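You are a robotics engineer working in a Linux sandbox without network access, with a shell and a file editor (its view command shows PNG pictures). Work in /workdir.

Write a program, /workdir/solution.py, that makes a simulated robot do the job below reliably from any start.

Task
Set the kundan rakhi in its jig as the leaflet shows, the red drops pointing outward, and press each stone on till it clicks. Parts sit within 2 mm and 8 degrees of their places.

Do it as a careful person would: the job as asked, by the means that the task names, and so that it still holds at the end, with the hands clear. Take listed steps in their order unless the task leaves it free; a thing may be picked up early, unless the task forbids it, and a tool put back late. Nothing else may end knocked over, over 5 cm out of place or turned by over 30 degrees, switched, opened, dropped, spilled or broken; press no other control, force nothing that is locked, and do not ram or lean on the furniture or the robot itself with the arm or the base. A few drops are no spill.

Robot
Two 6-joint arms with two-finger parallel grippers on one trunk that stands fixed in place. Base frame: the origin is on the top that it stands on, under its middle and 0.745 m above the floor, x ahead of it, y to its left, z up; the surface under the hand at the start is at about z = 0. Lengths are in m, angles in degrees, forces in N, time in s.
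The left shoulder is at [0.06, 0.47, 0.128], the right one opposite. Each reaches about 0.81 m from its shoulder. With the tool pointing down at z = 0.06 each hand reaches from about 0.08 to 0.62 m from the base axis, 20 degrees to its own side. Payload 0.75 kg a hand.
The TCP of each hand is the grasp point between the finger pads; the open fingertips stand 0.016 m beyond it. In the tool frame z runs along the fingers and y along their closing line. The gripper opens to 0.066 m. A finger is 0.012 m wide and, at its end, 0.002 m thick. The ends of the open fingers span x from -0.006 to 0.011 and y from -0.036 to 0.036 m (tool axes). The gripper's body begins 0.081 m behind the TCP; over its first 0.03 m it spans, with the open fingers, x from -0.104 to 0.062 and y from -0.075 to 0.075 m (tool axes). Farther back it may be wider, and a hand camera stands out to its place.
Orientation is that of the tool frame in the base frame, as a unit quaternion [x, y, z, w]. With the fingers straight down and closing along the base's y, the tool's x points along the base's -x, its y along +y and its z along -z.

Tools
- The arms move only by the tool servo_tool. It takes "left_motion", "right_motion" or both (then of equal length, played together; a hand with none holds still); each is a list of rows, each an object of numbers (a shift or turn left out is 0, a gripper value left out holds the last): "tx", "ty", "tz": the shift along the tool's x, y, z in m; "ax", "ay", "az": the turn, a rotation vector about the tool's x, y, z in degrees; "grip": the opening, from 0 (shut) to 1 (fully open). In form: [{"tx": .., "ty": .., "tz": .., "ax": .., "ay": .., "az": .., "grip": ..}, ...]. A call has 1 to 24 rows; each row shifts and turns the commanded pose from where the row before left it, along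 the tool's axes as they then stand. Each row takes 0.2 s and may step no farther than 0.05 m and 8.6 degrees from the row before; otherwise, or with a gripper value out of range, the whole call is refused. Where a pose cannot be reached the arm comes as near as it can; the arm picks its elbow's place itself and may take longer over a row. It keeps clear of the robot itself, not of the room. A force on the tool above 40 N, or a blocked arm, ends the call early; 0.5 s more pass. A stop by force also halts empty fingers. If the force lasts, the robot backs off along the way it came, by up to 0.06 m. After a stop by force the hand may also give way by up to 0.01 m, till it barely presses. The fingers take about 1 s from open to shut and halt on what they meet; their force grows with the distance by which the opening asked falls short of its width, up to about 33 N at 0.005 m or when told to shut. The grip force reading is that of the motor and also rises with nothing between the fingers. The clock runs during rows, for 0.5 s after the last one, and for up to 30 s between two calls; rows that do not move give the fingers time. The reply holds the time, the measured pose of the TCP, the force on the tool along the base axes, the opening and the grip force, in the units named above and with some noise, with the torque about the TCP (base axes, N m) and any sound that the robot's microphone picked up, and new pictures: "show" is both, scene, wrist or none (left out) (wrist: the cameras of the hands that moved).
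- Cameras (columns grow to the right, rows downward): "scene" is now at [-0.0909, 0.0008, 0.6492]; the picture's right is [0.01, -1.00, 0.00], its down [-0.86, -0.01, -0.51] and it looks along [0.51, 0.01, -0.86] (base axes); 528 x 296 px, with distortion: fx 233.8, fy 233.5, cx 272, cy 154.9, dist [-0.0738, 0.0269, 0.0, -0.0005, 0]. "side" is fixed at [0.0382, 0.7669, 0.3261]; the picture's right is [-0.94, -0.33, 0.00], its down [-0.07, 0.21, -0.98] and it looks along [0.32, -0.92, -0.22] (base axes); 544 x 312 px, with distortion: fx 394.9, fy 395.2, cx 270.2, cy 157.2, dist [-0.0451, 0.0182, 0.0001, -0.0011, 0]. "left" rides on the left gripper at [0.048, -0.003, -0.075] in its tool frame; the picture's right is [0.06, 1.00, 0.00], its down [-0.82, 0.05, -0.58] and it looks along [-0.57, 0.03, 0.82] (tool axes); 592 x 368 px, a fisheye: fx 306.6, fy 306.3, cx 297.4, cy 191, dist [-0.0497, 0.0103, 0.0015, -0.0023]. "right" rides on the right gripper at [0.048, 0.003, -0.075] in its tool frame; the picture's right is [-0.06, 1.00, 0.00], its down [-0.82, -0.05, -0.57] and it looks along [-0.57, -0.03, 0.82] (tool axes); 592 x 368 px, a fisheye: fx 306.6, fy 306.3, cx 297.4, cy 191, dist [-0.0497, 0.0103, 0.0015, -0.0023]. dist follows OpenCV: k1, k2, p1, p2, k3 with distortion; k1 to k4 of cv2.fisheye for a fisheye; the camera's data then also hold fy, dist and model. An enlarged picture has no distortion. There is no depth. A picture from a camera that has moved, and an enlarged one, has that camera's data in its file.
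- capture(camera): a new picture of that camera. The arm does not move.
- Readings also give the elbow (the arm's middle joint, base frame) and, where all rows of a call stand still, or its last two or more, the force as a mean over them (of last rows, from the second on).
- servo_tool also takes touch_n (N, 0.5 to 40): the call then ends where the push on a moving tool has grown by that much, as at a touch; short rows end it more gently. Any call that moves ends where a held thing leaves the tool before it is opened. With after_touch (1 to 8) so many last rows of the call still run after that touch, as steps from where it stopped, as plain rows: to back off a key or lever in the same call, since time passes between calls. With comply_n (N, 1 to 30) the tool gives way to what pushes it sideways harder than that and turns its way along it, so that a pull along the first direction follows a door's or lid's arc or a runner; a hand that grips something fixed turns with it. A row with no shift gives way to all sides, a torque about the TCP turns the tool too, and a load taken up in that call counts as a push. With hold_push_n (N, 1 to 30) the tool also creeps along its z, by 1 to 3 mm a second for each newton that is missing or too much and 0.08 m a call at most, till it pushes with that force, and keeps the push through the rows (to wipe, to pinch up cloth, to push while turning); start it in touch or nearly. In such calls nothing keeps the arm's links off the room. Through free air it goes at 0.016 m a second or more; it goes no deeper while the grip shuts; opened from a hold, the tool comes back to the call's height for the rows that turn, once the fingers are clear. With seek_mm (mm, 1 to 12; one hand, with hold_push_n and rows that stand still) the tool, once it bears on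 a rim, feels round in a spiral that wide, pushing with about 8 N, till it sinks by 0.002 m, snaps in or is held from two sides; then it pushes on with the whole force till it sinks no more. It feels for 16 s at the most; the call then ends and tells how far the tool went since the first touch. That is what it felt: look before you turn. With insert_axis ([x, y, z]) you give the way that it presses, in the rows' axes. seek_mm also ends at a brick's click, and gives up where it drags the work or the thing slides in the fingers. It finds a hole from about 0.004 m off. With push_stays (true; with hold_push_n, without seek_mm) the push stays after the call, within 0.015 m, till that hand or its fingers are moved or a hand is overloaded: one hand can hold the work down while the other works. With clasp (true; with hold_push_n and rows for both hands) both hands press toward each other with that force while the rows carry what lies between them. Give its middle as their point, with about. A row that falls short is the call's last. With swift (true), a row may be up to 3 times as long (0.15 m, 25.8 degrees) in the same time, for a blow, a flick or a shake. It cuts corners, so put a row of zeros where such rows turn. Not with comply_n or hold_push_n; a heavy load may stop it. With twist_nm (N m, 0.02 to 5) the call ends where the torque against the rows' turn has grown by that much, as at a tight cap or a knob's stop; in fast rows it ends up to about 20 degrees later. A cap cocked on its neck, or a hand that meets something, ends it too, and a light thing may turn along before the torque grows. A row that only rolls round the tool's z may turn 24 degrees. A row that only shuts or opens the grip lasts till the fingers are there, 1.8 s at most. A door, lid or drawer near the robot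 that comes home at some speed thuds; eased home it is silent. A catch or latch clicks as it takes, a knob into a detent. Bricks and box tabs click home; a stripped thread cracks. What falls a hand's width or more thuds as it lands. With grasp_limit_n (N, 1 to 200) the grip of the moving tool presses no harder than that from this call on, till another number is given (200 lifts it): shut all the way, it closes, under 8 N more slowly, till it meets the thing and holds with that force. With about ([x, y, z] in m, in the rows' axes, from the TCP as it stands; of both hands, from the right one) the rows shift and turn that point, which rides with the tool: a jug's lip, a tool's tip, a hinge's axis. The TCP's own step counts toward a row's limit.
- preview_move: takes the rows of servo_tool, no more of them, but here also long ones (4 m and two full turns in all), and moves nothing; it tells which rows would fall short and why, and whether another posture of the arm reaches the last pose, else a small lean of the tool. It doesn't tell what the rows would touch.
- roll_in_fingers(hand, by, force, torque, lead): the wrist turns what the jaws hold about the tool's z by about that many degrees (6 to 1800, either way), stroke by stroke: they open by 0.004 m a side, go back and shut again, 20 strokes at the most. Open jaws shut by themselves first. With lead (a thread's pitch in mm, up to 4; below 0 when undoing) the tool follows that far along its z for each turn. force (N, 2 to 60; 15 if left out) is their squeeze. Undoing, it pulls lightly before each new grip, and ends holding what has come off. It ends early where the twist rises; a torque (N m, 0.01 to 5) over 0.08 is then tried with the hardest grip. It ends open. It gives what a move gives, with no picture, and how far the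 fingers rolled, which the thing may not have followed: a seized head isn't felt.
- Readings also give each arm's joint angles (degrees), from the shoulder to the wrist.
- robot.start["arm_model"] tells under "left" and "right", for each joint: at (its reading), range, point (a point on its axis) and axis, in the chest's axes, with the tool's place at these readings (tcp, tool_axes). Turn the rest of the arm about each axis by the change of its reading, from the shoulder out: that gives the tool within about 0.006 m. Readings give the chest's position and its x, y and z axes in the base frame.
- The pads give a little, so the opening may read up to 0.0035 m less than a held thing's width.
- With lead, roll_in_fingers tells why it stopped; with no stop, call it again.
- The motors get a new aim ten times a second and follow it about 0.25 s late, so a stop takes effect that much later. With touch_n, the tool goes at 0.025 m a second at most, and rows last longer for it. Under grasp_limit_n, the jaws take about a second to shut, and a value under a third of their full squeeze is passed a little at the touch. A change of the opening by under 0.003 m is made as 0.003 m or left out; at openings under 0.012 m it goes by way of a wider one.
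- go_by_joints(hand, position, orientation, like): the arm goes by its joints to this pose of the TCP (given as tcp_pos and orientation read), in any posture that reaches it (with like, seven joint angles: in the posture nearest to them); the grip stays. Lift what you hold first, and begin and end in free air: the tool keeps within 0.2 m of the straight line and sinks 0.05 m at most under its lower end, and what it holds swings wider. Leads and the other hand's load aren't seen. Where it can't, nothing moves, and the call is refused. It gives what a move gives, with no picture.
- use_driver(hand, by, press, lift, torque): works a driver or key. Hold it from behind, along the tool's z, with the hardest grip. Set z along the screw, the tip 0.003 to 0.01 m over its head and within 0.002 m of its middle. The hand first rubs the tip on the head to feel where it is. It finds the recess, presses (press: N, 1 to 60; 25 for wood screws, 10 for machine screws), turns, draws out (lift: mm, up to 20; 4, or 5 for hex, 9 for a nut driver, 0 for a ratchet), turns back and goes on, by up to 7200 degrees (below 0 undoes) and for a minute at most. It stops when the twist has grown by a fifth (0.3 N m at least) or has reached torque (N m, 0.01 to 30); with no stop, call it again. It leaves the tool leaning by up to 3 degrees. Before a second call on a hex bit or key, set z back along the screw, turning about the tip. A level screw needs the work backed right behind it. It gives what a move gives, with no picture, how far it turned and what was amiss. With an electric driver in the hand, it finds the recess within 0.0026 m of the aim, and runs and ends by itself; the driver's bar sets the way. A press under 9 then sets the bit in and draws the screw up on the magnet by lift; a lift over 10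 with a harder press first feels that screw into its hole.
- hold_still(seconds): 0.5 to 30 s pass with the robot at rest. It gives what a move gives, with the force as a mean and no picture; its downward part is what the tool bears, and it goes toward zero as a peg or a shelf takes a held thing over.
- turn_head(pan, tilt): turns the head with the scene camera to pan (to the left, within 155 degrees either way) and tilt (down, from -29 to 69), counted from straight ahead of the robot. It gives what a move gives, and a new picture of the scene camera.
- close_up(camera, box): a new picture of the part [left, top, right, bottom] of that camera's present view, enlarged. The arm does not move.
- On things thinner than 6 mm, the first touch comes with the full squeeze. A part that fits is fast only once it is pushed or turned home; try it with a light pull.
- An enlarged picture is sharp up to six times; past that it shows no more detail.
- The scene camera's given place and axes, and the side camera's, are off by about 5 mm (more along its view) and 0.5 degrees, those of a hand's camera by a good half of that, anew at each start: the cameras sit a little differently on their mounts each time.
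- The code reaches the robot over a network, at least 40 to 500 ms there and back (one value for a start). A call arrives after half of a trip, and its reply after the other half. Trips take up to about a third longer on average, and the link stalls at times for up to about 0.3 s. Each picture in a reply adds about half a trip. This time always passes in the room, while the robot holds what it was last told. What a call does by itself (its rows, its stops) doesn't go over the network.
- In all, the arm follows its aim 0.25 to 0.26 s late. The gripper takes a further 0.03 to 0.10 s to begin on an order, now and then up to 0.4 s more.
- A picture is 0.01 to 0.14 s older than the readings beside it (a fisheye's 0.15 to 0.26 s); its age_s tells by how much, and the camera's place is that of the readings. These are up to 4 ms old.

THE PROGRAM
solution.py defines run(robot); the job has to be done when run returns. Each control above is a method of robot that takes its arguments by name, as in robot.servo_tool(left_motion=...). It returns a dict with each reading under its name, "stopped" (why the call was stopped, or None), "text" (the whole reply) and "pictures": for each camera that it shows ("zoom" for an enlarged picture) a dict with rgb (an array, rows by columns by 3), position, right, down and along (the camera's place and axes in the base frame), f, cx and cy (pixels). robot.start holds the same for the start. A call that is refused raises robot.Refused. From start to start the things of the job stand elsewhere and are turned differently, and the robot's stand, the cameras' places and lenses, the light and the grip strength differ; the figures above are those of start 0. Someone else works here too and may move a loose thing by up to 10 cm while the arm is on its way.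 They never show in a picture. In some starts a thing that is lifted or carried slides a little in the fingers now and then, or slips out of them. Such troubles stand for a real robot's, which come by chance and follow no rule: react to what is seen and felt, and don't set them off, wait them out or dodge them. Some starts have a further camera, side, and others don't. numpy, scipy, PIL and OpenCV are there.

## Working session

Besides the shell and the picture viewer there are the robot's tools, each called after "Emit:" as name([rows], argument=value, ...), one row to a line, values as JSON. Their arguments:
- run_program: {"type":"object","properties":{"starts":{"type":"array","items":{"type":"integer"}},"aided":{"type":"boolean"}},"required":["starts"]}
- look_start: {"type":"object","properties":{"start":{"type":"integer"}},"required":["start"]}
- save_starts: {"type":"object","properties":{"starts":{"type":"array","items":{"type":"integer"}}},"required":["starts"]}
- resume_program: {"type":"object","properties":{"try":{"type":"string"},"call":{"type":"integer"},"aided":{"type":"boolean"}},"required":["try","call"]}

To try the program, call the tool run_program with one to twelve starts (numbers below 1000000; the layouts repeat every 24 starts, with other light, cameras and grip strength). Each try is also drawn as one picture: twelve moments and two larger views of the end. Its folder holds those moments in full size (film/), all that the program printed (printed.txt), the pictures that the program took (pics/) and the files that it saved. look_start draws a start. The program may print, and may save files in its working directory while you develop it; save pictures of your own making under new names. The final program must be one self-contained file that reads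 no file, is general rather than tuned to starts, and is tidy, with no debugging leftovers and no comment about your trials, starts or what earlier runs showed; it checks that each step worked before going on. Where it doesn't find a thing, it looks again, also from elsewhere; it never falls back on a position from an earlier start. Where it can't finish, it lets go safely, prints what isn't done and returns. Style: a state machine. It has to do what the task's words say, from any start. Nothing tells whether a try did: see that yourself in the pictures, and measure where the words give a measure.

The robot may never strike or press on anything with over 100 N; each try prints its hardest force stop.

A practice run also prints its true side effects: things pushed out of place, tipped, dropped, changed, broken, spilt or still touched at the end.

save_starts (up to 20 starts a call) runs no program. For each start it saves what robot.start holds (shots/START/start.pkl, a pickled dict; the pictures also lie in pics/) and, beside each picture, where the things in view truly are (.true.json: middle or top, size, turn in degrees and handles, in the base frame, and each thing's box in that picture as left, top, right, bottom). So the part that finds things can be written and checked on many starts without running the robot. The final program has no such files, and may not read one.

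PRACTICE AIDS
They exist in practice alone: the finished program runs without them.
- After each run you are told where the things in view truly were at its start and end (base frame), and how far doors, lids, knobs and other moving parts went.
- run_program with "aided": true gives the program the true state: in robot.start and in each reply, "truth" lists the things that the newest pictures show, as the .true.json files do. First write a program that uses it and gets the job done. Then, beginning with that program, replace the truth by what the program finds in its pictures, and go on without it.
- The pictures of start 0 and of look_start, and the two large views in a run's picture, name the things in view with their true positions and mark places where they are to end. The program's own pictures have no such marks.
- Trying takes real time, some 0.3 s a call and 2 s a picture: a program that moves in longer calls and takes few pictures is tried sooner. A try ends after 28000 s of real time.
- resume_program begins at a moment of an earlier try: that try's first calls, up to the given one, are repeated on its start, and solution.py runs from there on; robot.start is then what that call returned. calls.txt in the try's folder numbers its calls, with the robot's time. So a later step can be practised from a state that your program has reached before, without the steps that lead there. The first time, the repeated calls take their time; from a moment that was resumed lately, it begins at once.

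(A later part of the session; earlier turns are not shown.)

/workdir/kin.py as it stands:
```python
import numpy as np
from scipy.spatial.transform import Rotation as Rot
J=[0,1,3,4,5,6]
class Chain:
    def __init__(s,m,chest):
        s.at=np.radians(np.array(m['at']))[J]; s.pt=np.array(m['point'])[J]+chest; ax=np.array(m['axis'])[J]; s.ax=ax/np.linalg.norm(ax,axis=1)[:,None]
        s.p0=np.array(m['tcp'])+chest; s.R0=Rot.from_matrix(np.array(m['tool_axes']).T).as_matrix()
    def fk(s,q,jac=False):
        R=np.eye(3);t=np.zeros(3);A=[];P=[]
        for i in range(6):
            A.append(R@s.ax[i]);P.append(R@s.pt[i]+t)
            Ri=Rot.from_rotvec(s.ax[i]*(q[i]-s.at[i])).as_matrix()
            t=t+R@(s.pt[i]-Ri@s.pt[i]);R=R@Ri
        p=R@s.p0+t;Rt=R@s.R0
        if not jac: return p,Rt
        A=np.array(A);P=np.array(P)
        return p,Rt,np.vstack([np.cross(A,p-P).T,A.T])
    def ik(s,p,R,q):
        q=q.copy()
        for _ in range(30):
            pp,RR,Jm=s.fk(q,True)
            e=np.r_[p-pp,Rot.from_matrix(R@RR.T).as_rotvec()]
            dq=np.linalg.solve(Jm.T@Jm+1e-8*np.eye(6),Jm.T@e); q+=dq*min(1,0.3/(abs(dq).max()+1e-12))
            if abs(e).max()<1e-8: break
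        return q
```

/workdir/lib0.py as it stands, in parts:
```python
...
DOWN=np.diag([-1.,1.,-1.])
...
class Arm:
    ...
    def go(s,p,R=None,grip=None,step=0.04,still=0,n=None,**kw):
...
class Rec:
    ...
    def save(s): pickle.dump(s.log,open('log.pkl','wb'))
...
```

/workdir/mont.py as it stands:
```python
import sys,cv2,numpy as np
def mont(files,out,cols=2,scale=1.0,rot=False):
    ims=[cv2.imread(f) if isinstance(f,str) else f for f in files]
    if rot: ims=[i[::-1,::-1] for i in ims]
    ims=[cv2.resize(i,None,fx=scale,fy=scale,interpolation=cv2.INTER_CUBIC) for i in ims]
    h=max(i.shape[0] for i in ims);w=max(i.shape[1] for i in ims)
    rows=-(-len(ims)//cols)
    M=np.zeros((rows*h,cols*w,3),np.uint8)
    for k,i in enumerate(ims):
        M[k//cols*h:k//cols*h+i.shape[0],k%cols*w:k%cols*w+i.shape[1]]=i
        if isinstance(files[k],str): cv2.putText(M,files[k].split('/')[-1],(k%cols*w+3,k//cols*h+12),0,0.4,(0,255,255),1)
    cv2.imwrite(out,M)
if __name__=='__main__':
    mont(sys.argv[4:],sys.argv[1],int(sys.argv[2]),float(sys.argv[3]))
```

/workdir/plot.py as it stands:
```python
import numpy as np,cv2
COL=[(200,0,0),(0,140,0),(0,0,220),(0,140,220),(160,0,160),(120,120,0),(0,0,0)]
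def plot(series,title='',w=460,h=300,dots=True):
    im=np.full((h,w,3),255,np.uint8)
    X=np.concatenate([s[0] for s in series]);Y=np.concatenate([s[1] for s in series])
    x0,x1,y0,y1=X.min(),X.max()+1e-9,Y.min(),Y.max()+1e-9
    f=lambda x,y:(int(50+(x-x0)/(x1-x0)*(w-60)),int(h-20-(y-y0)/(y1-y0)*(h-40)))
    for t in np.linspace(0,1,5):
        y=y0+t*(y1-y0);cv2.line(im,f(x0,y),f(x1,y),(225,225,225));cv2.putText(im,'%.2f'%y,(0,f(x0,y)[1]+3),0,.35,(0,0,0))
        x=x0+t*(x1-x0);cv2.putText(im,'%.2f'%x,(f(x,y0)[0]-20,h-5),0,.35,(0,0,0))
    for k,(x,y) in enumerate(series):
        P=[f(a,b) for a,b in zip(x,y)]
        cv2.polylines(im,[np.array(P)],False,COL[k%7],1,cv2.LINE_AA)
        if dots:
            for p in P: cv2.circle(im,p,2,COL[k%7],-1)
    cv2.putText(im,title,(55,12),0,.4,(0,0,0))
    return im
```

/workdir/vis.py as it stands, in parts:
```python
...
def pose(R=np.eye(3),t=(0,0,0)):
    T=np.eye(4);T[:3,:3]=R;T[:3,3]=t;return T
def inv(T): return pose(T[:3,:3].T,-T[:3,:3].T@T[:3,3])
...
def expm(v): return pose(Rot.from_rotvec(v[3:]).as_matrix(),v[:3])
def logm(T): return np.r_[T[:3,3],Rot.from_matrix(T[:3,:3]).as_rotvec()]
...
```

```bash
cd /workdir && cat > k2.py <<'EOF'
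from vis import *
from kin import *
import pickle
from scipy.optimize import least_squares
np.set_printoptions(precision=2,suppress=True,linewidth=200)
D=pickle.load(open('/tmp/k1.pkl','rb'))
chest=np.array([0,0,0.1282])
def frames(C,q):
    R=np.eye(3);t=np.zeros(3);A=[];P=[];F=[]
    for i in range(6):
        A.append(R@C.ax[i]);P.append(R@C.pt[i]+t)
        Ri=Rot.from_rotvec(C.ax[i]*(q[i]-C.at[i])).as_matrix()
        t=t+R@(C.pt[i]-Ri@C.pt[i]);R=R@Ri
    return np.array(A),np.array(P),R@C.p0+t,R@C.R0
def grav(C,q):
    A,P,p,R=frames(C,q)
    ms=[(1,.79,P[1]+.75*(P[2]-P[1])),(2,.32,P[2]+.35*(P[4]-P[2])),(3,.41,P[2]+.84*(P[4]-P[2])),(4,.115,p-R[:,2]*.155),(5,.6,p+R@[.008,0,-.10])]
    tau=np.zeros(6)
    for k,m,c in ms:
        for j in range(k+1): tau[j]+=A[j]@np.cross(c-P[j],[0,0,-9.81*m])
    return tau
def TK(C,q):
    p,R=C.fk(q);return pose(R,p*1e3)
for key,L in D.items():
    L=[l for l in L if l['qual']>.6];side=key[1]
    C=Chain(L[0]['model'],chest)
    Ms=[inv(pose(Rot.from_quat(l['last'][side+'_orientation']).as_matrix(),np.array(l['last'][side+'_tcp_pos'])*1e3))@l['cam'] for l in L]
    M0=pose(Rot.from_matrix([m[:3,:3] for m in Ms]).mean().as_matrix(),np.median([m[:3,3] for m in Ms],0))
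    for l in L:
        T=l['cam']@inv(M0);l['qq']=C.ik(T[:3,3]/1e3,T[:3,:3],np.radians(l['q']));l['tau']=grav(C,l['qq']);l['dir']=np.sign(l['q']-l['qprev'])
    print(key,len(L),'M0',M0[:3,3],'tau',np.mean([l['tau'] for l in L],0),np.std([l['tau'] for l in L],0))
    for name,use in(('off+mount',(0,0,0)),('+compl',(1,0,0)),('+play by gravity',(1,1,0)),('+play by dir',(1,1,1))):
        def res(x,raw=False):
            o=np.radians(x[:6]);c=np.radians(x[6:12]);M=M0@expm(np.r_[x[12:15],np.radians(x[15:18])]);b=np.radians(x[18:24]);b2=np.radians(x[24:30]);dB=expm(np.r_[x[30:33],np.radians(x[33:36])])
            R=[]
            for l in L:
                q=l['qq']+o+c*l['tau']*use[0]+b*np.tanh(l['tau']/.02)*use[1]+b2*l['dir']*use[2]
                e=logm(inv(l['B']@dB)@TK(C,q)@M@l['T']);R.append(np.r_[e[:3],np.degrees(e[3:])])
            if raw: return np.array(R)
            return np.r_[(np.array(R)/[.25,.25,.25,.2,.2,.1]).ravel(),x[:6]/3,x[6:12]/3,x[12:15]/4,x[15:18]/.5,x[18:30]/.5,x[30:33]/.5,x[33:36]/.05]
        s=least_squares(res,np.zeros(36));x=s.x
        print('  ',name,'rms',np.sqrt((res(x,True)**2).mean(0)),'off',x[:6],'mount',x[12:18],'B',x[30:33])
        if use[0]: print('        compl',x[6:12],'play',x[18:24],x[24:30])
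EOF
python3 k2.py
```

```text
(5, 'left') 13 M0 [ 47.25  -3.09 -74.34] tau [ 0.    8.04  3.45 -0.07  0.03 -0.  ] [0.   0.33 0.04 0.11 0.05 0.01]
   off+mount rms [0.22 0.17 0.31 0.25 0.29 0.07] off [-1.32  0.16 -0.8   2.34  2.71 -5.49] mount [-0.5   3.83 -1.25 -0.21 -0.08  0.14] B [-0.9   0.51  0.25]
   +compl rms [0.19 0.21 0.3  0.23 0.18 0.07] off [-1.39  1.56  1.01  2.42  2.8  -5.59] mount [-0.52  4.54 -2.29 -0.23 -0.1   0.13] B [-0.15 -0.48  0.27]
        compl [ 0.   -0.12 -0.67 -0.88  1.03  1.86] play [-0. -0.  0.  0. -0. -0.] [ 0. -0.  0. -0.  0.  0.]
   +play by gravity rms [0.19 0.14 0.3  0.23 0.17 0.07] off [-1.39  1.58  0.64  2.44  2.83 -5.59] mount [-0.49  4.53 -2.32 -0.25 -0.09  0.13] B [-0.07 -0.63  0.22]
        compl [-0.   -0.12 -0.58 -0.96 -0.3   0.07] play [-0.    0.04  0.02  0.01  0.1   0.1 ] [ 0. -0.  0. -0. -0. -0.]
   +play by dir rms [0.15 0.09 0.3  0.22 0.17 0.08] off [-1.42  1.5   0.47  2.44  2.9  -5.61] mount [-0.52  4.05 -1.83 -0.26 -0.09  0.14] B [-0.03 -0.55  0.18]
        compl [-0.   -0.12 -0.55 -0.99  0.14  0.09] play [0.   0.04 0.01 0.   0.09 0.08] [ 0.02  0.02  0.03 -0.01  0.02  0.01]
(5, 'right') 20 M0 [ 47.28   1.99 -75.25] tau [ 0.    7.38  3.36 -0.01 -0.01 -0.  ] [0.   0.67 0.05 0.11 0.09 0.01]
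   off+mount rms [0.24 0.29 0.2  0.19 0.22 0.13] off [-0.68  0.46 -0.4  -0.04  2.46 -2.35] mount [ 1.55  1.58  0.89 -0.51 -0.1  -0.17] B [-1.89 -1.75  0.31]
   +compl rms [0.24 0.3  0.14 0.23 0.18 0.11] off [-0.67  1.21 -0.31 -0.05  2.52 -2.33] mount [ 1.52  2.33 -0.16 -0.56 -0.08 -0.16] B [-1.22 -0.46  0.35]
        compl [ 0.   -0.05 -0.15 -0.88  0.04  6.15] play [-0.  0. -0. -0.  0.  0.] [ 0.  0.  0. -0.  0. -0.]
   +play by gravity rms [0.24 0.3  0.13 0.23 0.18 0.1 ] off [-0.67  1.2  -0.14 -0.05  2.5  -2.32] mount [ 1.52  2.29 -0.2  -0.58 -0.08 -0.16] B [-1.22 -0.45  0.34]
        compl [-0.   -0.05 -0.2  -0.8   0.45  0.27] play [-0.    0.03 -0.   -0.02 -0.05  0.28] [ 0.  0. -0.  0.  0.  0.]
   +play by dir rms [0.23 0.3  0.15 0.21 0.18 0.1 ] off [-0.66  1.3  -0.26 -0.07  2.46 -2.32] mount [ 1.52  2.57 -0.55 -0.59 -0.09 -0.16] B [-1.06 -0.32  0.35]
        compl [-0.   -0.06 -0.17 -0.95  0.29  0.22] play [-0.    0.04 -0.01 -0.02 -0.06  0.25] [-0.02  0.01  0.03 -0.03  0.02  0.02]
(6, 'left') 13 M0 [ 46.93  -3.01 -74.43] tau [ 0.    8.04  3.45 -0.07  0.03 -0.  ] [0.   0.34 0.04 0.11 0.05 0.01]
   off+mount rms [0.3  0.15 0.3  0.17 0.29 0.08] off [-1.38  0.34 -0.29  2.5   1.86  1.79] mount [ 2.46  2.28 -0.14 -0.43 -0.   -0.1 ] B [ 0.2  -1.08  0.08]
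   +compl rms [0.32 0.17 0.27 0.13 0.25 0.06] off [-1.32  0.05 -0.85  2.39  1.75  1.83] mount [ 2.52  3.43 -1.51 -0.42 -0.   -0.1 ] B [ 0.18 -1.03  0.44]
        compl [ 0.    0.05  0.19 -0.73 -0.97  2.56] play [ 0.  0.  0. -0.  0.  0.] [-0. -0. -0. -0.  0.  0.]
   +play by gravity rms [0.31 0.18 0.26 0.14 0.25 0.05] off [-1.32  0.07 -0.76  2.4   1.74  1.84] mount [ 2.54  3.42 -1.57 -0.44 -0.01 -0.11] B [ 0.17 -1.01  0.42]
        compl [ 0.    0.05  0.17 -0.85 -0.93  0.09] play [ 0.    0.   -0.02  0.02 -0.    0.16] [0. 0. 0. 0. 0. 0.]
   +play by dir rms [0.25 0.16 0.21 0.15 0.23 0.06] off [-1.32  0.07  0.26  2.36  1.75  1.84] mount [ 2.57  3.09 -1.2  -0.45 -0.01 -0.11] B [ 0.18 -0.78  0.38]
        compl [ 0.    0.04 -0.12 -0.74 -0.96  0.09] play [-0.    0.    0.01  0.02  0.03  0.13] [ 0.03 -0.02 -0.03  0.04  0.02  0.02]
(6, 'right') 20 M0 [ 47.21   2.02 -75.26] tau [ 0.    7.38  3.36 -0.01 -0.01 -0.  ] [0.   0.66 0.05 0.11 0.09 0.01]
   off+mount rms [0.22 0.2  0.23 0.22 0.28 0.11] off [-0.72 -0.27  0.16  2.59 -0.63  2.1 ] mount [-3.42 -3.14 -4.67 -0.48  0.01  0.13] B [1.2  2.27 0.2 ]
   +compl rms [0.23 0.22 0.17 0.19 0.27 0.11] off [-0.74 -1.01  0.1   2.63 -0.71  2.07] mount [-3.4  -2.99 -4.95 -0.5  -0.01  0.12] B [0.52 0.99 0.85]
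        compl [-0.    0.06  0.14  0.1  -0.52  3.59] play [ 0. -0. -0. -0. -0. -0.] [-0.  0.  0. -0.  0.  0.]
   +play by gravity rms [0.23 0.21 0.17 0.2  0.27 0.1 ] off [-0.75 -0.99 -0.08  2.64 -0.69  2.06] mount [-3.4  -3.02 -4.97 -0.51 -0.01  0.12] B [0.53 0.97 0.87]
        compl [-0.    0.06  0.19  0.18 -0.83  0.3 ] play [ 0.   -0.03 -0.   -0.01  0.04  0.15] [ 0.  0.  0. -0.  0. -0.]
   +play by dir rms [0.23 0.2  0.16 0.19 0.27 0.1 ] off [-0.75 -0.92  0.14  2.64 -0.73  2.05] mount [-3.39 -2.91 -5.11 -0.51 -0.    0.12] B [0.54 0.94 0.86]
        compl [ 0.    0.05  0.13  0.08 -0.7   0.29] play [ 0.   -0.03  0.   -0.01  0.04  0.14] [-0.01  0.01  0.01 -0.02  0.03  0.01]
(15, 'left') 6 M0 [ 46.97  -3.08 -74.41] tau [ 0.    7.96  3.5  -0.14  0.09 -0.01] [0.   0.13 0.05 0.05 0.03 0.01]
   off+mount rms [0.2  0.41 0.2  0.25 0.14 0.09] off [-0.43 -1.41  1.37  2.77 -1.88 -0.89] mount [ 0.51 -1.   -5.6  -0.56 -0.24 -0.15] B [ 0.22 -0.62  0.49]
   +compl rms [0.12 0.37 0.23 0.21 0.18 0.08] off [-0.56 -0.12 -0.01  3.2  -1.69 -1.01] mount [ 0.23 -2.71 -3.42 -0.66 -0.2  -0.11] B [ 0.18 -0.45  0.32]
        compl [-0.   -0.2   0.43  2.22 -0.26  1.45] play [-0.  0.  0.  0. -0.  0.] [-0.  0. -0. -0.  0. -0.]
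   +play by gravity rms [0.12 0.36 0.23 0.22 0.18 0.07] off [-0.58 -0.28  0.34  3.17 -1.32 -0.98] mount [ 0.24 -3.08 -3.08 -0.69 -0.2  -0.11] B [ 0.18 -0.46  0.32]
        compl [ 0.   -0.18  0.31  2.59  0.07  0.14] play [-0.   -0.01  0.01 -0.09 -0.31  0.14] [-0.  0. -0. -0. -0.  0.]
   +play by dir rms [0.2  0.25 0.2  0.2  0.14 0.05] off [-0.49 -0.91  1.74  3.24 -1.86 -0.95] mount [ 0.35 -1.52 -4.76 -0.78 -0.23 -0.14] B [ 0.11 -0.43  0.24]
        compl [ 0.   -0.08 -0.04  3.   -1.22  0.09] play [-0.   -0.03  0.05 -0.09 -0.03  0.09] [-0.02 -0.02 -0.03  0.01  0.07  0.07]
(15, 'right') 20 M0 [ 47.19   2.13 -75.27] tau [ 0.    6.57  3.29 -0.01 -0.02 -0.  ] [0.   0.68 0.06 0.1  0.09 0.01]
   off+mount rms [0.21 0.2  0.16 0.2  0.29 0.1 ] off [ 0.11  0.11 -0.02  0.12 -0.41 -3.98] mount [ 1.44  0.04 -0.11 -0.43  0.01 -0.15] B [ 0.35  0.58 -0.02]
   +compl rms [0.23 0.18 0.15 0.18 0.25 0.08] off [ 0.11 -0.05  0.36  0.13 -0.44 -3.98] mount [ 1.45  0.67 -1.01 -0.47  0.   -0.15] B [0.1  0.21 0.65]
        compl [-0.    0.02 -0.09 -0.46 -0.39  4.93] play [ 0. -0. -0. -0. -0.  0.] [-0.  0. -0.  0. -0. -0.]
   +play by gravity rms [0.22 0.18 0.15 0.19 0.24 0.08] off [ 0.1  -0.05  0.32  0.13 -0.44 -3.98] mount [ 1.45  0.63 -1.04 -0.49  0.   -0.15] B [0.11 0.2  0.66]
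        compl [-0.    0.02 -0.08 -0.32 -0.4   0.27] play [ 0.   -0.    0.01 -0.02  0.    0.22] [ 0. -0.  0.  0. -0.  0.]
   +play by dir rms [0.23 0.19 0.12 0.18 0.24 0.08] off [ 0.13  0.06  0.4   0.09 -0.42 -3.95] mount [ 1.45  0.66 -1.08 -0.49  0.   -0.16] B [0.18 0.28 0.67]
        compl [ 0.    0.01 -0.11 -0.45 -0.49  0.24] play [-0.    0.    0.01 -0.01 -0.    0.21] [-0.    0.03  0.02 -0.01  0.01  0.01]
```

```bash
cd /workdir && python3 mont.py /tmp/a.png 3 0.85 runs/004_start0/pics/001_zoom.png runs/004_start0/pics/005_zoom.png runs/004_start0/pics/000_side.png runs/004_start0/pics/008_zoom.png runs/004_start0/pics/026_zoom.png runs/004_start0/pics/025_right.png; ls runs/008_start5/film
```

```text
00_0s.png
01_16s.png
02_35s.png
03_52s.png
04_67s.png
05_83s.png
06_93s.png
07_113s.png
08_134s.png
09_159s.png
10_187s.png
11_208s.png
```

View /tmp/a.png

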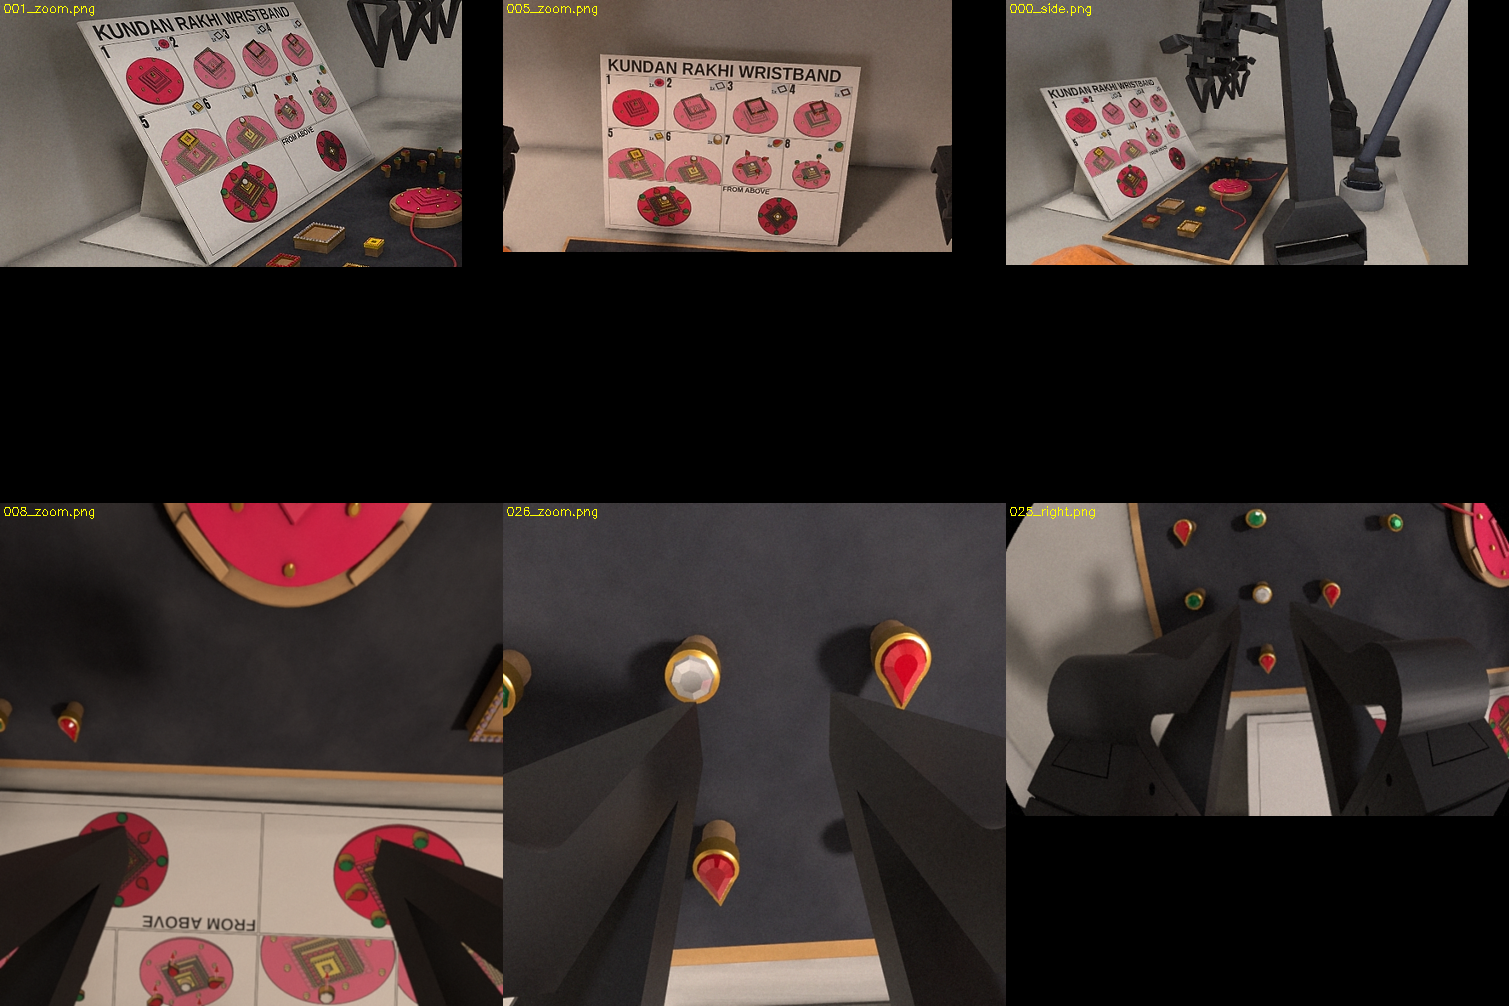

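View /workdir/runs/008_start5/film.png

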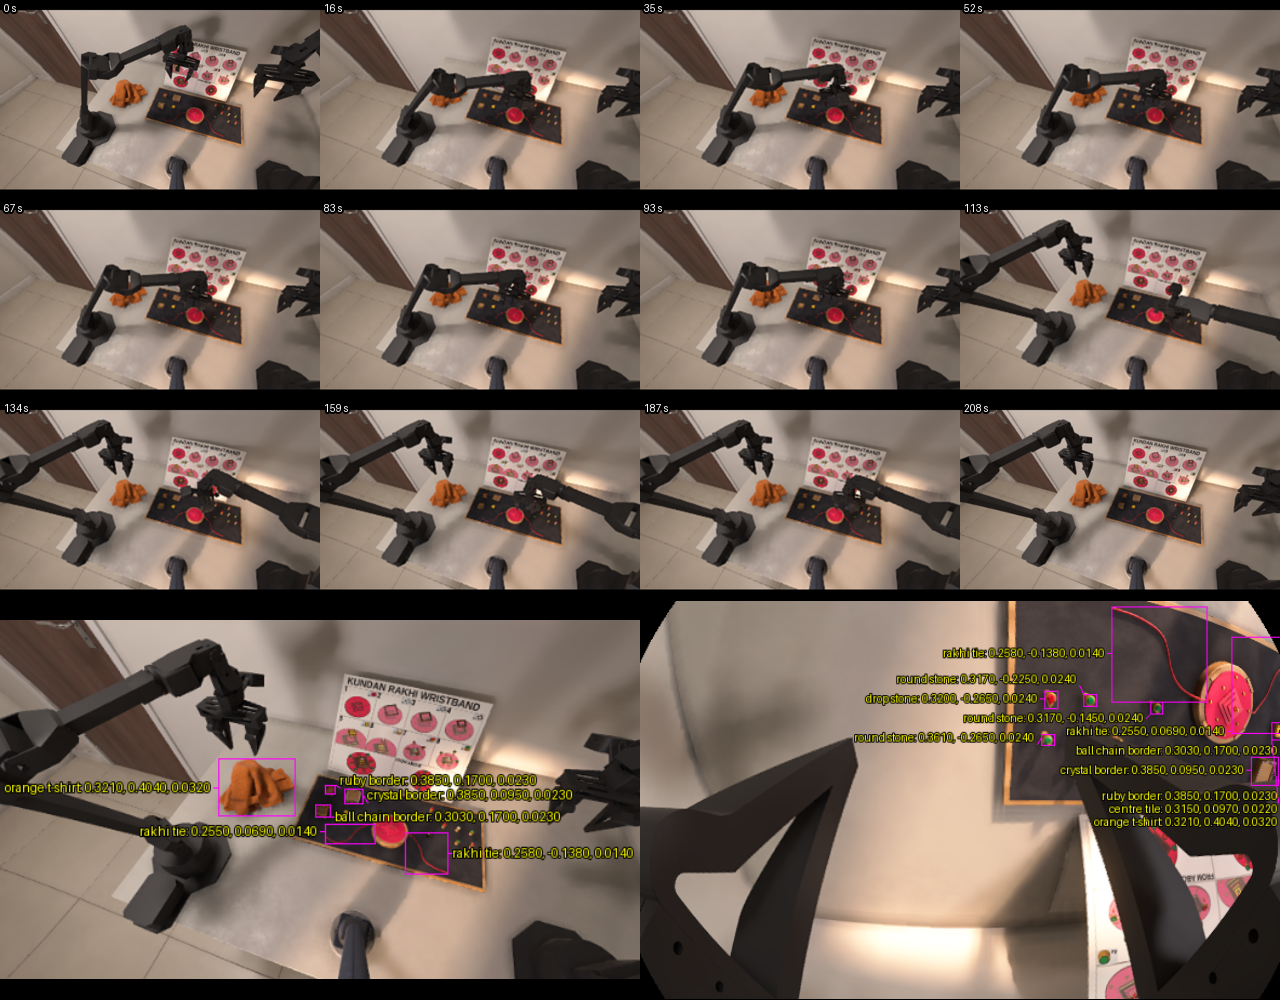

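```bash
cd /workdir && cat > f1.py <<'EOF'
from vis import *
import pickle
from mont import mont
ims=[];F=[]
for st in (5,6,15):
    log=pickle.load(open(f'runs/008_start{st}/log.pkl','rb'))
    for n,kw,r,note in log:
        if n=='servo_tool': last=r
        if n=='close_up' and note[0]=='fingers':
            p=r['pictures']['zoom'];ims.append(p['rgb'][:330,:,::-1].copy());print(st,note,last[note[1]+'_width'],p['f'],p['cx'],p['cy'])
            F.append((st,note[1],last[note[1]+'_width']*1e3,p))
pickle.dump(F,open('/tmp/f1.pkl','wb'))
mont(ims,'/tmp/a.png',4,.62)
mont([cv2.resize(ims[1][110:260,170:430],None,fx=5,fy=5,interpolation=cv2.INTER_CUBIC)],'/tmp/b.png',1)
EOF
python3 f1.py
```

```text
5 ('fingers', 'left', 0.9) 0.059 732.9 288.0 328.6
5 ('fingers', 'left', 0.25) 0.0167 732.9 288.0 328.6
5 ('fingers', 'right', 0.9) 0.059 732.9 288.0 328.6
5 ('fingers', 'right', 0.25) 0.0166 732.9 288.0 328.6
6 ('fingers', 'left', 0.9) 0.0589 732.9 288.0 328.6
6 ('fingers', 'left', 0.25) 0.0164 732.9 288.0 328.6
6 ('fingers', 'right', 0.9) 0.0589 732.9 288.0 328.6
6 ('fingers', 'right', 0.25) 0.0164 732.9 288.0 328.6
15 ('fingers', 'left', 0.9) 0.059 732.9 288.0 328.6
15 ('fingers', 'left', 0.25) 0.0166 732.9 288.0 328.6
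15 ('fingers', 'right', 0.9) 0.059 732.9 288.0 328.6
15 ('fingers', 'right', 0.25) 0.0166 732.9 288.0 328.6
```

View /tmp/a.png

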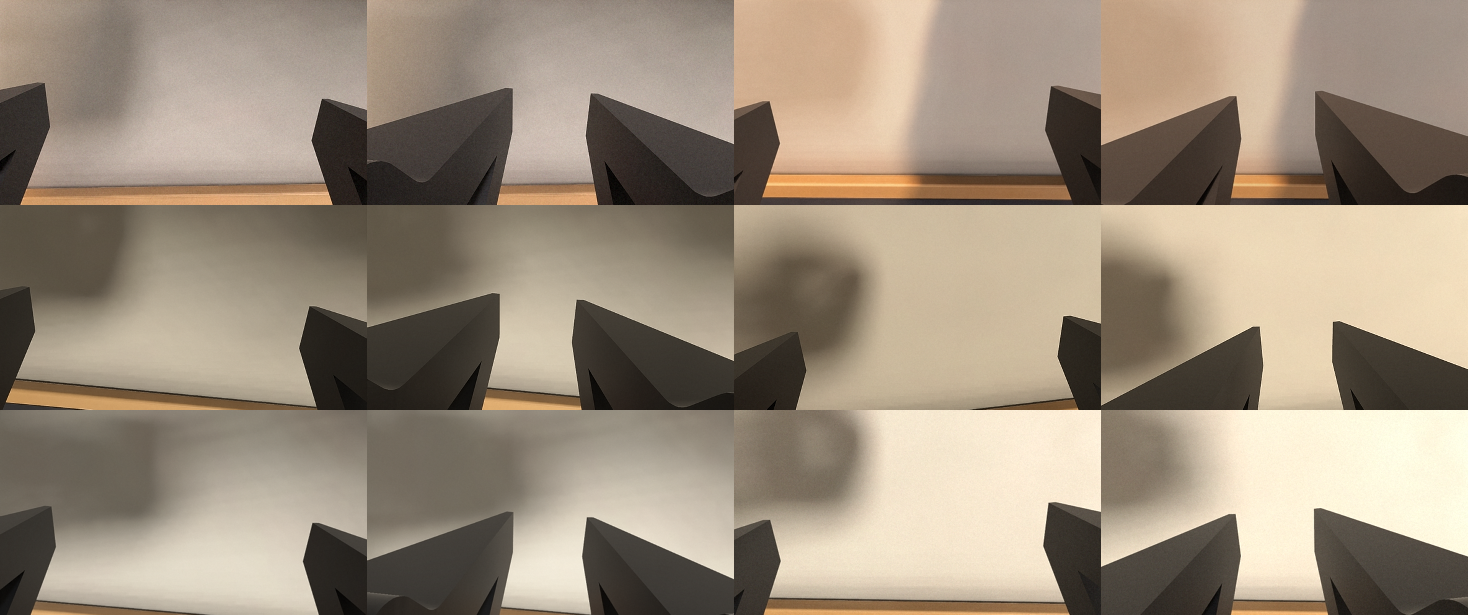

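View /tmp/b.png

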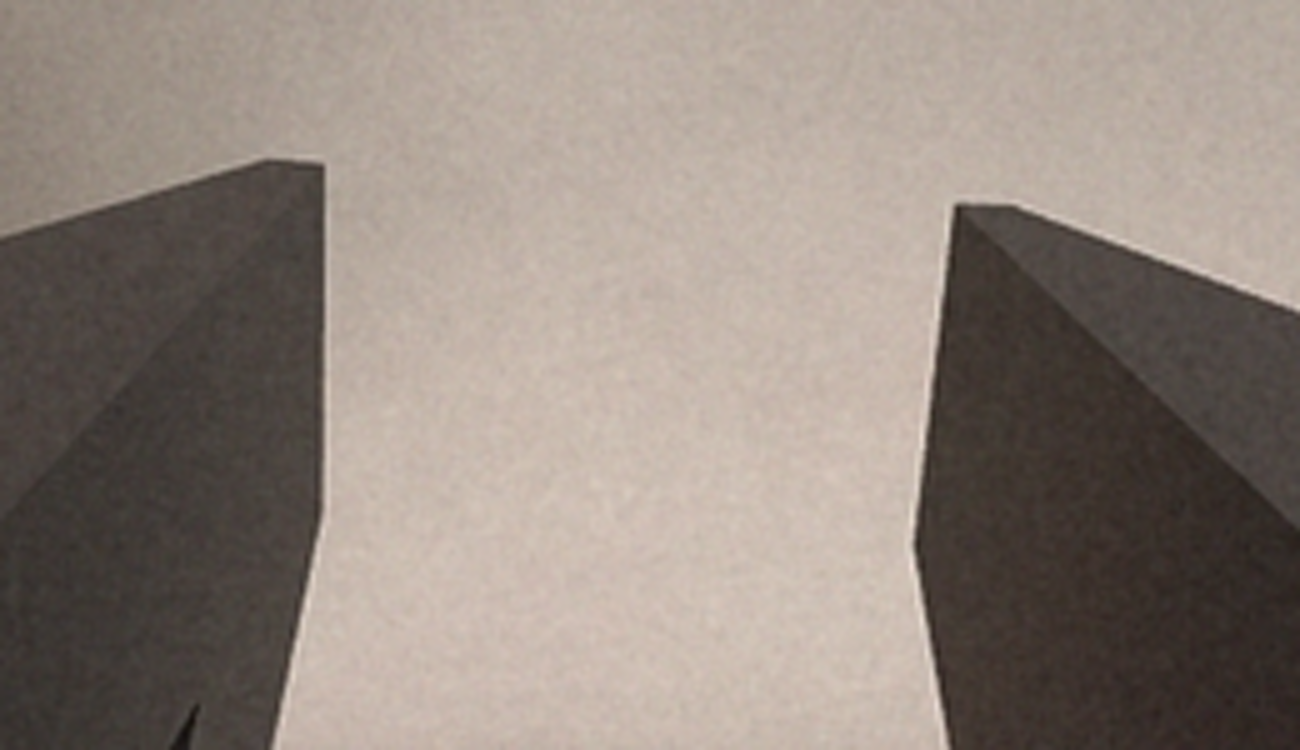

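```bash
cd /workdir && cat > e5.py <<'EOF'
def run(robot):
    robot=Rec(robot)
    try: run2(robot)
    finally: robot.save()
def run2(robot):
    import io,contextlib
    L=Arm(robot,'left');R=Arm(robot,'right')
    B=np.array([t['centre'] for t in robot.start['truth'] if t['name']=='rakhi backing'][0]);B[2]=0.027
    rng=np.random.default_rng(1)
    with contextlib.redirect_stdout(io.StringIO()):
        L.go([0.28,0.33,0.25],DOWN);R.go([0.28,-0.36,0.25],DOWN)
        A=R
        C=Chain(robot.start['arm_model'][A.side],np.array(robot.start['chest position']))
        def q():return np.radians(np.array(A.r[A.side+'_joint angles']))[J]
        A.go(B+[0,-0.03,0.09],DOWN)
        q0=C.ik(A.p,A.R,q())
        def jpath(qs,note):
            rows=[]
            for qq in qs:
                p,Rr=C.fk(qq);rows+=A.rows(p,Rr,n=1);A.p,A.R=p,Rr
            robot.note=(note,qs[-1].copy())
            A.r=robot.servo_tool(right_motion=rows)
        d=np.radians([1,1,-1,1,1,1]);band=np.radians([.4,1.8,-1.1,.4,.5,.4])
        styles={'step1':(1,[0]),'ramp2':(1,[.5,0]),'ramp4':(1,[.75,.5,.25,0]),'decel':(1,[.5,.25,.1,0]),'step.5':(.5,[0]),'ramp8':(1,np.arange(7,-1,-1)/8),'big':(2,[.5,0])}
        for name,(amp,prof) in styles.items():
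            for k in range(12):
                qt=q0+np.radians(rng.normal(0,.15,6))
                back=qt-amp*d-band
                jpath([back,back,qt-amp*d]+[qt-amp*d*s for s in prof]+[qt],name)
                if k%3==0:
                    robot.note=('hold',qt);A.r=robot.hold_still(seconds=1)
                    mid=qt-band/2;mid[1]=qt[1]
                    jpath([mid,mid],'centre')
                    e=np.radians([0,.2,0,0,0,0])
                    for i in range(1,4): jpath([mid+e*(i-.5),mid+e*i,mid+e*i],'down%d'%i)
EOF
cat lib0.py kin.py e5.py > solution.py
```

```text
(no output)
```

Emit:
run_program(starts=[5,9,15], aided=true)

```text
start 5: the program ran to its end; ended at 360 s after 227 calls; force stops 0; side effects: none; picture: runs/009_start5/film.png
truly, at the start (base frame, m): crystal border middle [0.385, 0.095, 0.023], turned -90.0 degrees; ball chain border middle [0.303, 0.17, 0.023], turned -90.0 degrees; ruby border middle [0.385, 0.17, 0.023], turned -90.0 degrees; centre tile middle [0.315, 0.097, 0.022], turned -90.0 degrees; drop stone middle [0.408, -0.145, 0.024], turned 0.0 degrees; drop stone middle [0.408, -0.225, 0.024], turned 0.0 degrees; drop stone middle [0.364, -0.185, 0.024], turned 0.0 degrees; drop stone middle [0.32, -0.265, 0.024], turned 0.0 degrees; round stone middle [0.405, -0.185, 0.024], turned -90.0 degrees; round stone middle [0.361, -0.265, 0.024], turned -90.0 degrees; round stone middle [0.317, -0.145, 0.024], turned -90.0 degrees; round stone middle [0.317, -0.225, 0.024], turned -90.0 degrees; round stone middle [0.361, -0.225, 0.024], turned -90.0 degrees; rakhi tie middle [0.255, 0.069, 0.014]; rakhi backing middle [0.298, -0.035, 0.034], turned -90.0 degrees; rakhi board middle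 [0.323, -0.035, 0.014], turned -90.0 degrees
truly, at the end (base frame, m): crystal border middle [0.385, 0.095, 0.023], turned -90.0 degrees; ball chain border middle [0.303, 0.17, 0.023], turned -90.0 degrees; ruby border middle [0.385, 0.17, 0.023], turned -90.0 degrees; centre tile middle [0.315, 0.097, 0.022], turned -90.0 degrees; drop stone middle [0.408, -0.145, 0.024], turned 0.0 degrees; drop stone middle [0.408, -0.225, 0.024], turned 0.0 degrees; drop stone middle [0.364, -0.185, 0.024], turned 0.0 degrees; drop stone middle [0.32, -0.265, 0.024], turned 0.0 degrees; round stone middle [0.405, -0.185, 0.024], turned -90.0 degrees; round stone middle [0.361, -0.265, 0.024], turned -90.0 degrees; round stone middle [0.317, -0.145, 0.024], turned -90.0 degrees; round stone middle [0.317, -0.225, 0.024], turned -90.0 degrees; round stone middle [0.361, -0.225, 0.024], turned -90.0 degrees; rakhi backing middle [0.298, -0.035, 0.034], turned -90.0 degrees; rakhi board middle [0.323, -0.035, 0.014], turned -90.0 degrees; rakhi tie middle [0.258, -0.138, 0.014]

start 9: the program ran to its end; ended at 365 s after 227 calls; force stops 0; side effects: none; picture: runs/009_start9/film.png
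truly, at the start (base frame, m): crystal border middle [0.385, 0.145, 0.023], turned -90.0 degrees; ball chain border middle [0.303, 0.22, 0.023], turned -90.0 degrees; ruby border middle [0.385, 0.22, 0.023], turned -90.0 degrees; centre tile middle [0.315, 0.147, 0.022], turned -90.0 degrees; drop stone middle [0.408, -0.095, 0.024], turned 0.0 degrees; drop stone middle [0.408, -0.175, 0.024], turned 0.0 degrees; drop stone middle [0.364, -0.135, 0.024], turned 0.0 degrees; drop stone middle [0.32, -0.215, 0.024], turned 0.0 degrees; round stone middle [0.405, -0.135, 0.024], turned -90.0 degrees; round stone middle [0.361, -0.215, 0.024], turned -90.0 degrees; round stone middle [0.317, -0.095, 0.024], turned -90.0 degrees; round stone middle [0.317, -0.175, 0.024], turned -90.0 degrees; round stone middle [0.361, -0.175, 0.024], turned -90.0 degrees; rakhi backing middle [0.298, 0.015, 0.034], turned -90.0 degrees; rakhi tie middle [0.255, 0.119, 0.014]; rakhi board middle [0.323, 0.015, 0.014], turned -90.0 degrees
truly, at the end (base frame, m): crystal border middle [0.385, 0.145, 0.023], turned -90.0 degrees; ball chain border middle [0.303, 0.22, 0.023], turned -90.0 degrees; ruby border middle [0.385, 0.22, 0.023], turned -90.0 degrees; centre tile middle [0.315, 0.147, 0.022], turned -90.0 degrees; drop stone middle [0.408, -0.095, 0.024], turned 0.0 degrees; drop stone middle [0.408, -0.175, 0.024], turned 0.0 degrees; drop stone middle [0.364, -0.135, 0.024], turned 0.0 degrees; drop stone middle [0.32, -0.215, 0.024], turned 0.0 degrees; round stone middle [0.405, -0.135, 0.024], turned -90.0 degrees; round stone middle [0.361, -0.215, 0.024], turned -90.0 degrees; round stone middle [0.317, -0.095, 0.024], turned -90.0 degrees; round stone middle [0.317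, -0.175, 0.024], turned -90.0 degrees; round stone middle [0.361, -0.175, 0.024], turned -90.0 degrees; rakhi backing middle [0.298, 0.015, 0.034], turned -90.0 degrees; rakhi board middle [0.323, 0.015, 0.014], turned -90.0 degrees; rakhi tie middle [0.258, -0.088, 0.014]

start 15: the program ran to its end; ended at 391 s after 227 calls; force stops 0; side effects: none; picture: runs/009_start15/film.png
truly, at the start (base frame, m): crystal border middle [0.385, 0.045, 0.023], turned -90.0 degrees; ball chain border middle [0.303, 0.12, 0.023], turned -90.0 degrees; ruby border middle [0.385, 0.12, 0.023], turned -90.0 degrees; centre tile middle [0.315, 0.047, 0.022], turned -90.0 degrees; drop stone middle [0.408, -0.195, 0.024], turned 0.0 degrees; drop stone middle [0.408, -0.275, 0.024], turned 0.0 degrees; drop stone middle [0.364, -0.235, 0.024], turned 0.0 degrees; drop stone middle [0.32, -0.315, 0.024], turned 0.0 degrees; round stone middle [0.405, -0.235, 0.024], turned -90.0 degrees; round stone middle [0.361, -0.315, 0.024], turned -90.0 degrees; round stone middle [0.317, -0.195, 0.024], turned -90.0 degrees; round stone middle [0.317, -0.275, 0.024], turned -90.0 degrees; round stone middle [0.361, -0.275, 0.024], turned -90.0 degrees; rakhi tie middle [0.255, 0.019, 0.014]; rakhi backing middle [0.298, -0.085, 0.034], turned -90.0 degrees; rakhi board middle [0.323, -0.085, 0.014], turned -90.0 degrees
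truly, at the end (base frame, m): crystal border middle [0.385, 0.045, 0.023], turned -90.0 degrees; ball chain border middle [0.303, 0.12, 0.023], turned -90.0 degrees; ruby border middle [0.385, 0.12, 0.023], turned -90.0 degrees; centre tile middle [0.315, 0.047, 0.022], turned -90.0 degrees; drop stone middle [0.408, -0.195, 0.024], turned 0.0 degrees; drop stone middle [0.408, -0.275, 0.024], turned 0.0 degrees; drop stone middle [0.364, -0.235, 0.024], turned 0.0 degrees; drop stone middle [0.32, -0.315, 0.024], turned 0.0 degrees; round stone middle [0.405, -0.235, 0.024], turned -90.0 degrees; round stone middle [0.361, -0.315, 0.024], turned -90.0 degrees; round stone middle [0.317, -0.195, 0.024], turned -90.0 degrees; round stone middle [0.317, -0.275, 0.024], turned -90.0 degrees; round stone middle [0.361, -0.275, 0.024], turned -90.0 degrees; rakhi backing middle [0.298, -0.085, 0.034], turned -90.0 degrees; rakhi board middle [0.323, -0.085, 0.014], turned -90.0 degrees; rakhi tie middle [0.258, -0.187, 0.014]
```

```bash
cd /workdir && cat > an4.py <<'EOF'
import pickle,numpy as np
from kin import *
np.set_printoptions(precision=2,suppress=True,linewidth=220)
for st in (5,9,15):
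    log=pickle.load(open(f'runs/009_start{st}/log.pkl','rb'))
    side='right'
    C=Chain(log[0][2]['arm_model'][side],np.array(log[0][2]['chest position']))
    S={};lastp=None
    for _,kw,r,n in log:
        if not n: continue
        p=np.array(r[side+'_tcp_pos']);R=Rot.from_quat(r[side+'_orientation']).as_matrix()
        tip=(p+R[:,2]*.016)*1e3
        q=C.ik(p,R,n[1]);pc,Rc=C.fk(n[1]);a=np.arctan2(pc[1]+.47,pc[0]-.06);Ra=Rot.from_euler('z',-a).as_matrix()
        if n[0] in('hold','centre') or n[0].startswith('down'): S.setdefault(n[0],[]).append(np.r_[np.degrees(q-lq),Ra@(tip-lastp)])
        else: S.setdefault(n[0],[]).append(np.r_[np.degrees(q-n[1]),Ra@(tip-(pc+Rc[:,2]*.016)*1e3)])
        lastp=tip;lq=q
    print(st)
    for k,v in S.items(): print('%8s'%k,np.mean(v,0),np.std(v,0))
EOF
python3 an4.py
```

```text
5
   step1 [-0.02  0.02  0.05 -0.26  0.21  0.01 -1.04 -1.15 -0.4 ] [0.06 0.1  0.16 0.16 0.24 0.14 0.44 0.71 0.36]
    hold [ 0.    0.01 -0.02  0.01  0.01 -0.01  0.04  0.05  0.01] [0.01 0.03 0.05 0.03 0.05 0.03 0.11 0.11 0.18]
  centre [-0.02  0.1  -0.03 -0.01 -0.01 -0.02  0.11 -0.19 -0.72] [0.06 0.09 0.11 0.07 0.19 0.09 0.53 0.43 0.53]
   down1 [-0.    0.06  0.02 -0.02 -0.09 -0.01  0.19 -0.07 -0.6 ] [0.03 0.08 0.08 0.07 0.12 0.06 0.39 0.23 0.55]
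   down2 [-0.01  0.24 -0.   -0.04  0.02 -0.   -0.2  -0.19 -1.99] [0.03 0.18 0.08 0.09 0.21 0.06 0.86 0.31 1.45]
   down3 [-0.    0.2   0.    0.01  0.04 -0.02 -0.24 -0.01 -1.6 ] [0.03 0.17 0.08 0.07 0.19 0.07 0.74 0.17 1.45]
   ramp2 [-0.11  0.08 -0.14 -0.43  0.38  0.09 -0.77 -2.52  0.05] [0.07 0.14 0.22 0.07 0.22 0.13 0.34 0.39 0.33]
   ramp4 [-0.04  0.26 -0.5  -0.46  0.69  0.07 -0.32 -2.01  0.46] [0.09 0.12 0.18 0.09 0.2  0.11 0.32 0.55 0.37]
   decel [ 0.1   0.42 -0.72 -0.59  0.83  0.14  0.15 -1.38  0.29] [0.07 0.12 0.16 0.13 0.13 0.12 0.42 0.49 0.3 ]
  step.5 [ 0.2   0.59 -1.04 -0.68  1.03  0.26  0.85 -0.84  0.52] [0.07 0.1  0.14 0.09 0.12 0.12 0.32 0.48 0.43]
   ramp8 [ 0.23  0.68 -1.06 -0.69  1.04  0.57  0.88 -0.66 -0.12] [0.07 0.14 0.28 0.1  0.27 0.18 0.32 0.59 0.61]
     big [ 0.32  0.7  -0.9  -0.78  0.86  0.7   0.8  -0.25 -1.11] [0.08 0.11 0.18 0.12 0.19 0.13 0.28 0.47 0.42]
9
   step1 [-0.01 -0.03  0.16 -0.53 -0.03 -0.05 -0.55 -2.09 -0.5 ] [0.1  0.19 0.33 0.09 0.22 0.12 0.6  0.74 0.75]
    hold [-0.    0.01 -0.02  0.    0.02  0.   -0.    0.01  0.  ] [0.01 0.03 0.04 0.01 0.05 0.02 0.06 0.03 0.06]
  centre [-0.02  0.08  0.07 -0.   -0.09 -0.03  0.01 -0.16 -1.04] [0.04 0.11 0.18 0.1  0.25 0.08 0.55 0.34 0.85]
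   down1 [-0.01  0.09  0.06 -0.01 -0.07 -0.01 -0.01 -0.18 -1.14] [0.04 0.15 0.18 0.06 0.18 0.05 0.36 0.43 1.06]
   down2 [-0.02  0.21  0.04 -0.   -0.03 -0.03 -0.14 -0.16 -2.06] [0.04 0.22 0.21 0.12 0.21 0.05 0.73 0.42 1.64]
   down3 [-0.01  0.3  -0.01 -0.01  0.11 -0.01 -0.53 -0.13 -2.66] [0.03 0.28 0.15 0.08 0.23 0.06 0.69 0.31 2.09]
   ramp2 [-0.05  0.17 -0.22 -0.46  0.3  -0.01 -0.27 -2.17 -0.31] [0.11 0.12 0.29 0.1  0.3  0.17 0.54 0.85 0.65]
   ramp4 [-0.22  0.48 -0.74 -0.41  0.66 -0.23  0.43 -3.49 -0.38] [0.05 0.2  0.33 0.09 0.29 0.08 0.45 0.36 0.42]
   decel [-0.28  0.6  -0.99 -0.43  0.79 -0.15  0.91 -4.16 -0.21] [0.1  0.2  0.35 0.19 0.31 0.13 0.5  0.59 0.3 ]
  step.5 [-0.26  0.72 -1.2  -0.41  0.92 -0.24  1.29 -3.87 -0.24] [0.11 0.2  0.28 0.13 0.24 0.1  0.44 0.63 0.65]
   ramp8 [-0.21  1.18 -1.69 -0.26  1.06 -0.23  2.59 -2.84 -1.84] [0.11 0.27 0.32 0.15 0.21 0.15 0.76 1.04 1.08]
     big [-0.07  1.69 -2.27 -0.12  1.18 -0.33  4.32 -1.09 -3.44] [0.09 0.18 0.34 0.15 0.21 0.11 0.71 0.94 0.59]
15
   step1 [ 0.02 -0.24  0.53 -0.51 -0.1  -0.06 -2.3  -1.73 -0.86] [0.1  0.17 0.27 0.11 0.22 0.17 0.56 0.72 0.39]
    hold [ 0.    0.   -0.01  0.    0.01  0.01  0.02  0.01  0.03] [0.01 0.02 0.04 0.   0.03 0.02 0.12 0.06 0.11]
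  centre [-0.05  0.09 -0.    0.01 -0.05 -0.02  0.15 -0.32 -0.65] [0.08 0.1  0.07 0.12 0.2  0.15 0.59 0.44 0.64]
   down1 [-0.04  0.06  0.02  0.01 -0.06 -0.05  0.08 -0.22 -0.55] [0.06 0.1  0.11 0.1  0.14 0.1  0.48 0.42 0.69]
   down2 [ 0.    0.25  0.01 -0.02  0.02 -0.01 -0.21 -0.04 -1.88] [0.04 0.19 0.07 0.08 0.2  0.09 0.8  0.21 1.42]
   down3 [-0.02  0.19  0.01  0.01  0.05 -0.02 -0.33 -0.09 -1.42] [0.05 0.17 0.07 0.08 0.18 0.08 0.64 0.24 1.24]
   ramp2 [-0.08 -0.15  0.19 -0.4   0.17 -0.12 -1.58 -2.03  0.17] [0.08 0.18 0.28 0.12 0.2  0.14 0.72 0.5  0.31]
   ramp4 [-0.07 -0.04 -0.06 -0.29  0.36 -0.12 -1.05 -1.59  0.62] [0.07 0.15 0.22 0.12 0.23 0.18 0.38 0.68 0.51]
   decel [-0.21 -0.03 -0.2  -0.17  0.37 -0.35 -0.35 -2.18  1.22] [0.09 0.19 0.27 0.13 0.31 0.17 0.49 0.56 0.63]
  step.5 [-0.29  0.06 -0.47  0.02  0.68 -0.55 -0.15 -2.13  1.91] [0.1  0.1  0.18 0.1  0.21 0.12 0.33 0.43 0.43]
   ramp8 [-0.5   0.31 -0.94  0.18  0.91 -0.49  1.31 -3.05  2.45] [0.08 0.15 0.23 0.09 0.16 0.13 0.62 0.6  0.41]
     big [-0.64  0.45 -1.18  0.3   1.01 -0.59  2.1  -3.71  2.63] [0.11 0.12 0.21 0.1  0.2  0.19 0.52 0.85 0.58]
```

```bash
cd /workdir && cat > an5.py <<'EOF'
import pickle,numpy as np
from kin import *
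from plot import *
from mont import mont
np.set_printoptions(precision=2,suppress=True,linewidth=220)
log=pickle.load(open('runs/008_start5/log.pkl','rb'))
side='right'
C=Chain(log[0][2]['arm_model'][side],np.array(log[0][2]['chest position']))
rows=[]
for _,kw,r,n in log:
    if n and n[0]=='sweep' and n[1]==side:
        p=np.array(r[side+'_tcp_pos']);R=Rot.from_quat(r[side+'_orientation']).as_matrix()
        q=C.ik(p,R,n[2]);Jm=C.fk(q,True)[2];tau=-Jm.T@np.r_[r[side+'_wrist_force'],r[side+'_moment']]
        rows.append(np.r_[np.degrees(n[2]),np.degrees(q),tau])
A=np.array(rows)[1:];ims=[];x=np.arange(len(A))
for j in range(6):
    e=A[:,j]-A[:,6+j];k=np.polyfit(e,A[:,12+j],1);print(j,k,np.degrees(k[0]))
    ims.append(plot([(x,e),(x,(A[:,12+j]-k[1])/k[0])],'joint %d cmd-q (blue), torque (green)'%j,690,300))
mont(ims,'/tmp/a.png',2)
EOF
python3 an5.py
```

```text
0 [0.67 0.1 ] 38.42147651430099
1 [-0.46 -0.54] -26.619780970545985
2 [ 4.89 -1.71] 279.9264680765401
3 [ 0.43 -0.08] 24.833974858737292
4 [-4.63 -0.93] -265.4439330299609
5 [0.04 0.  ] 2.4184384346473515
```

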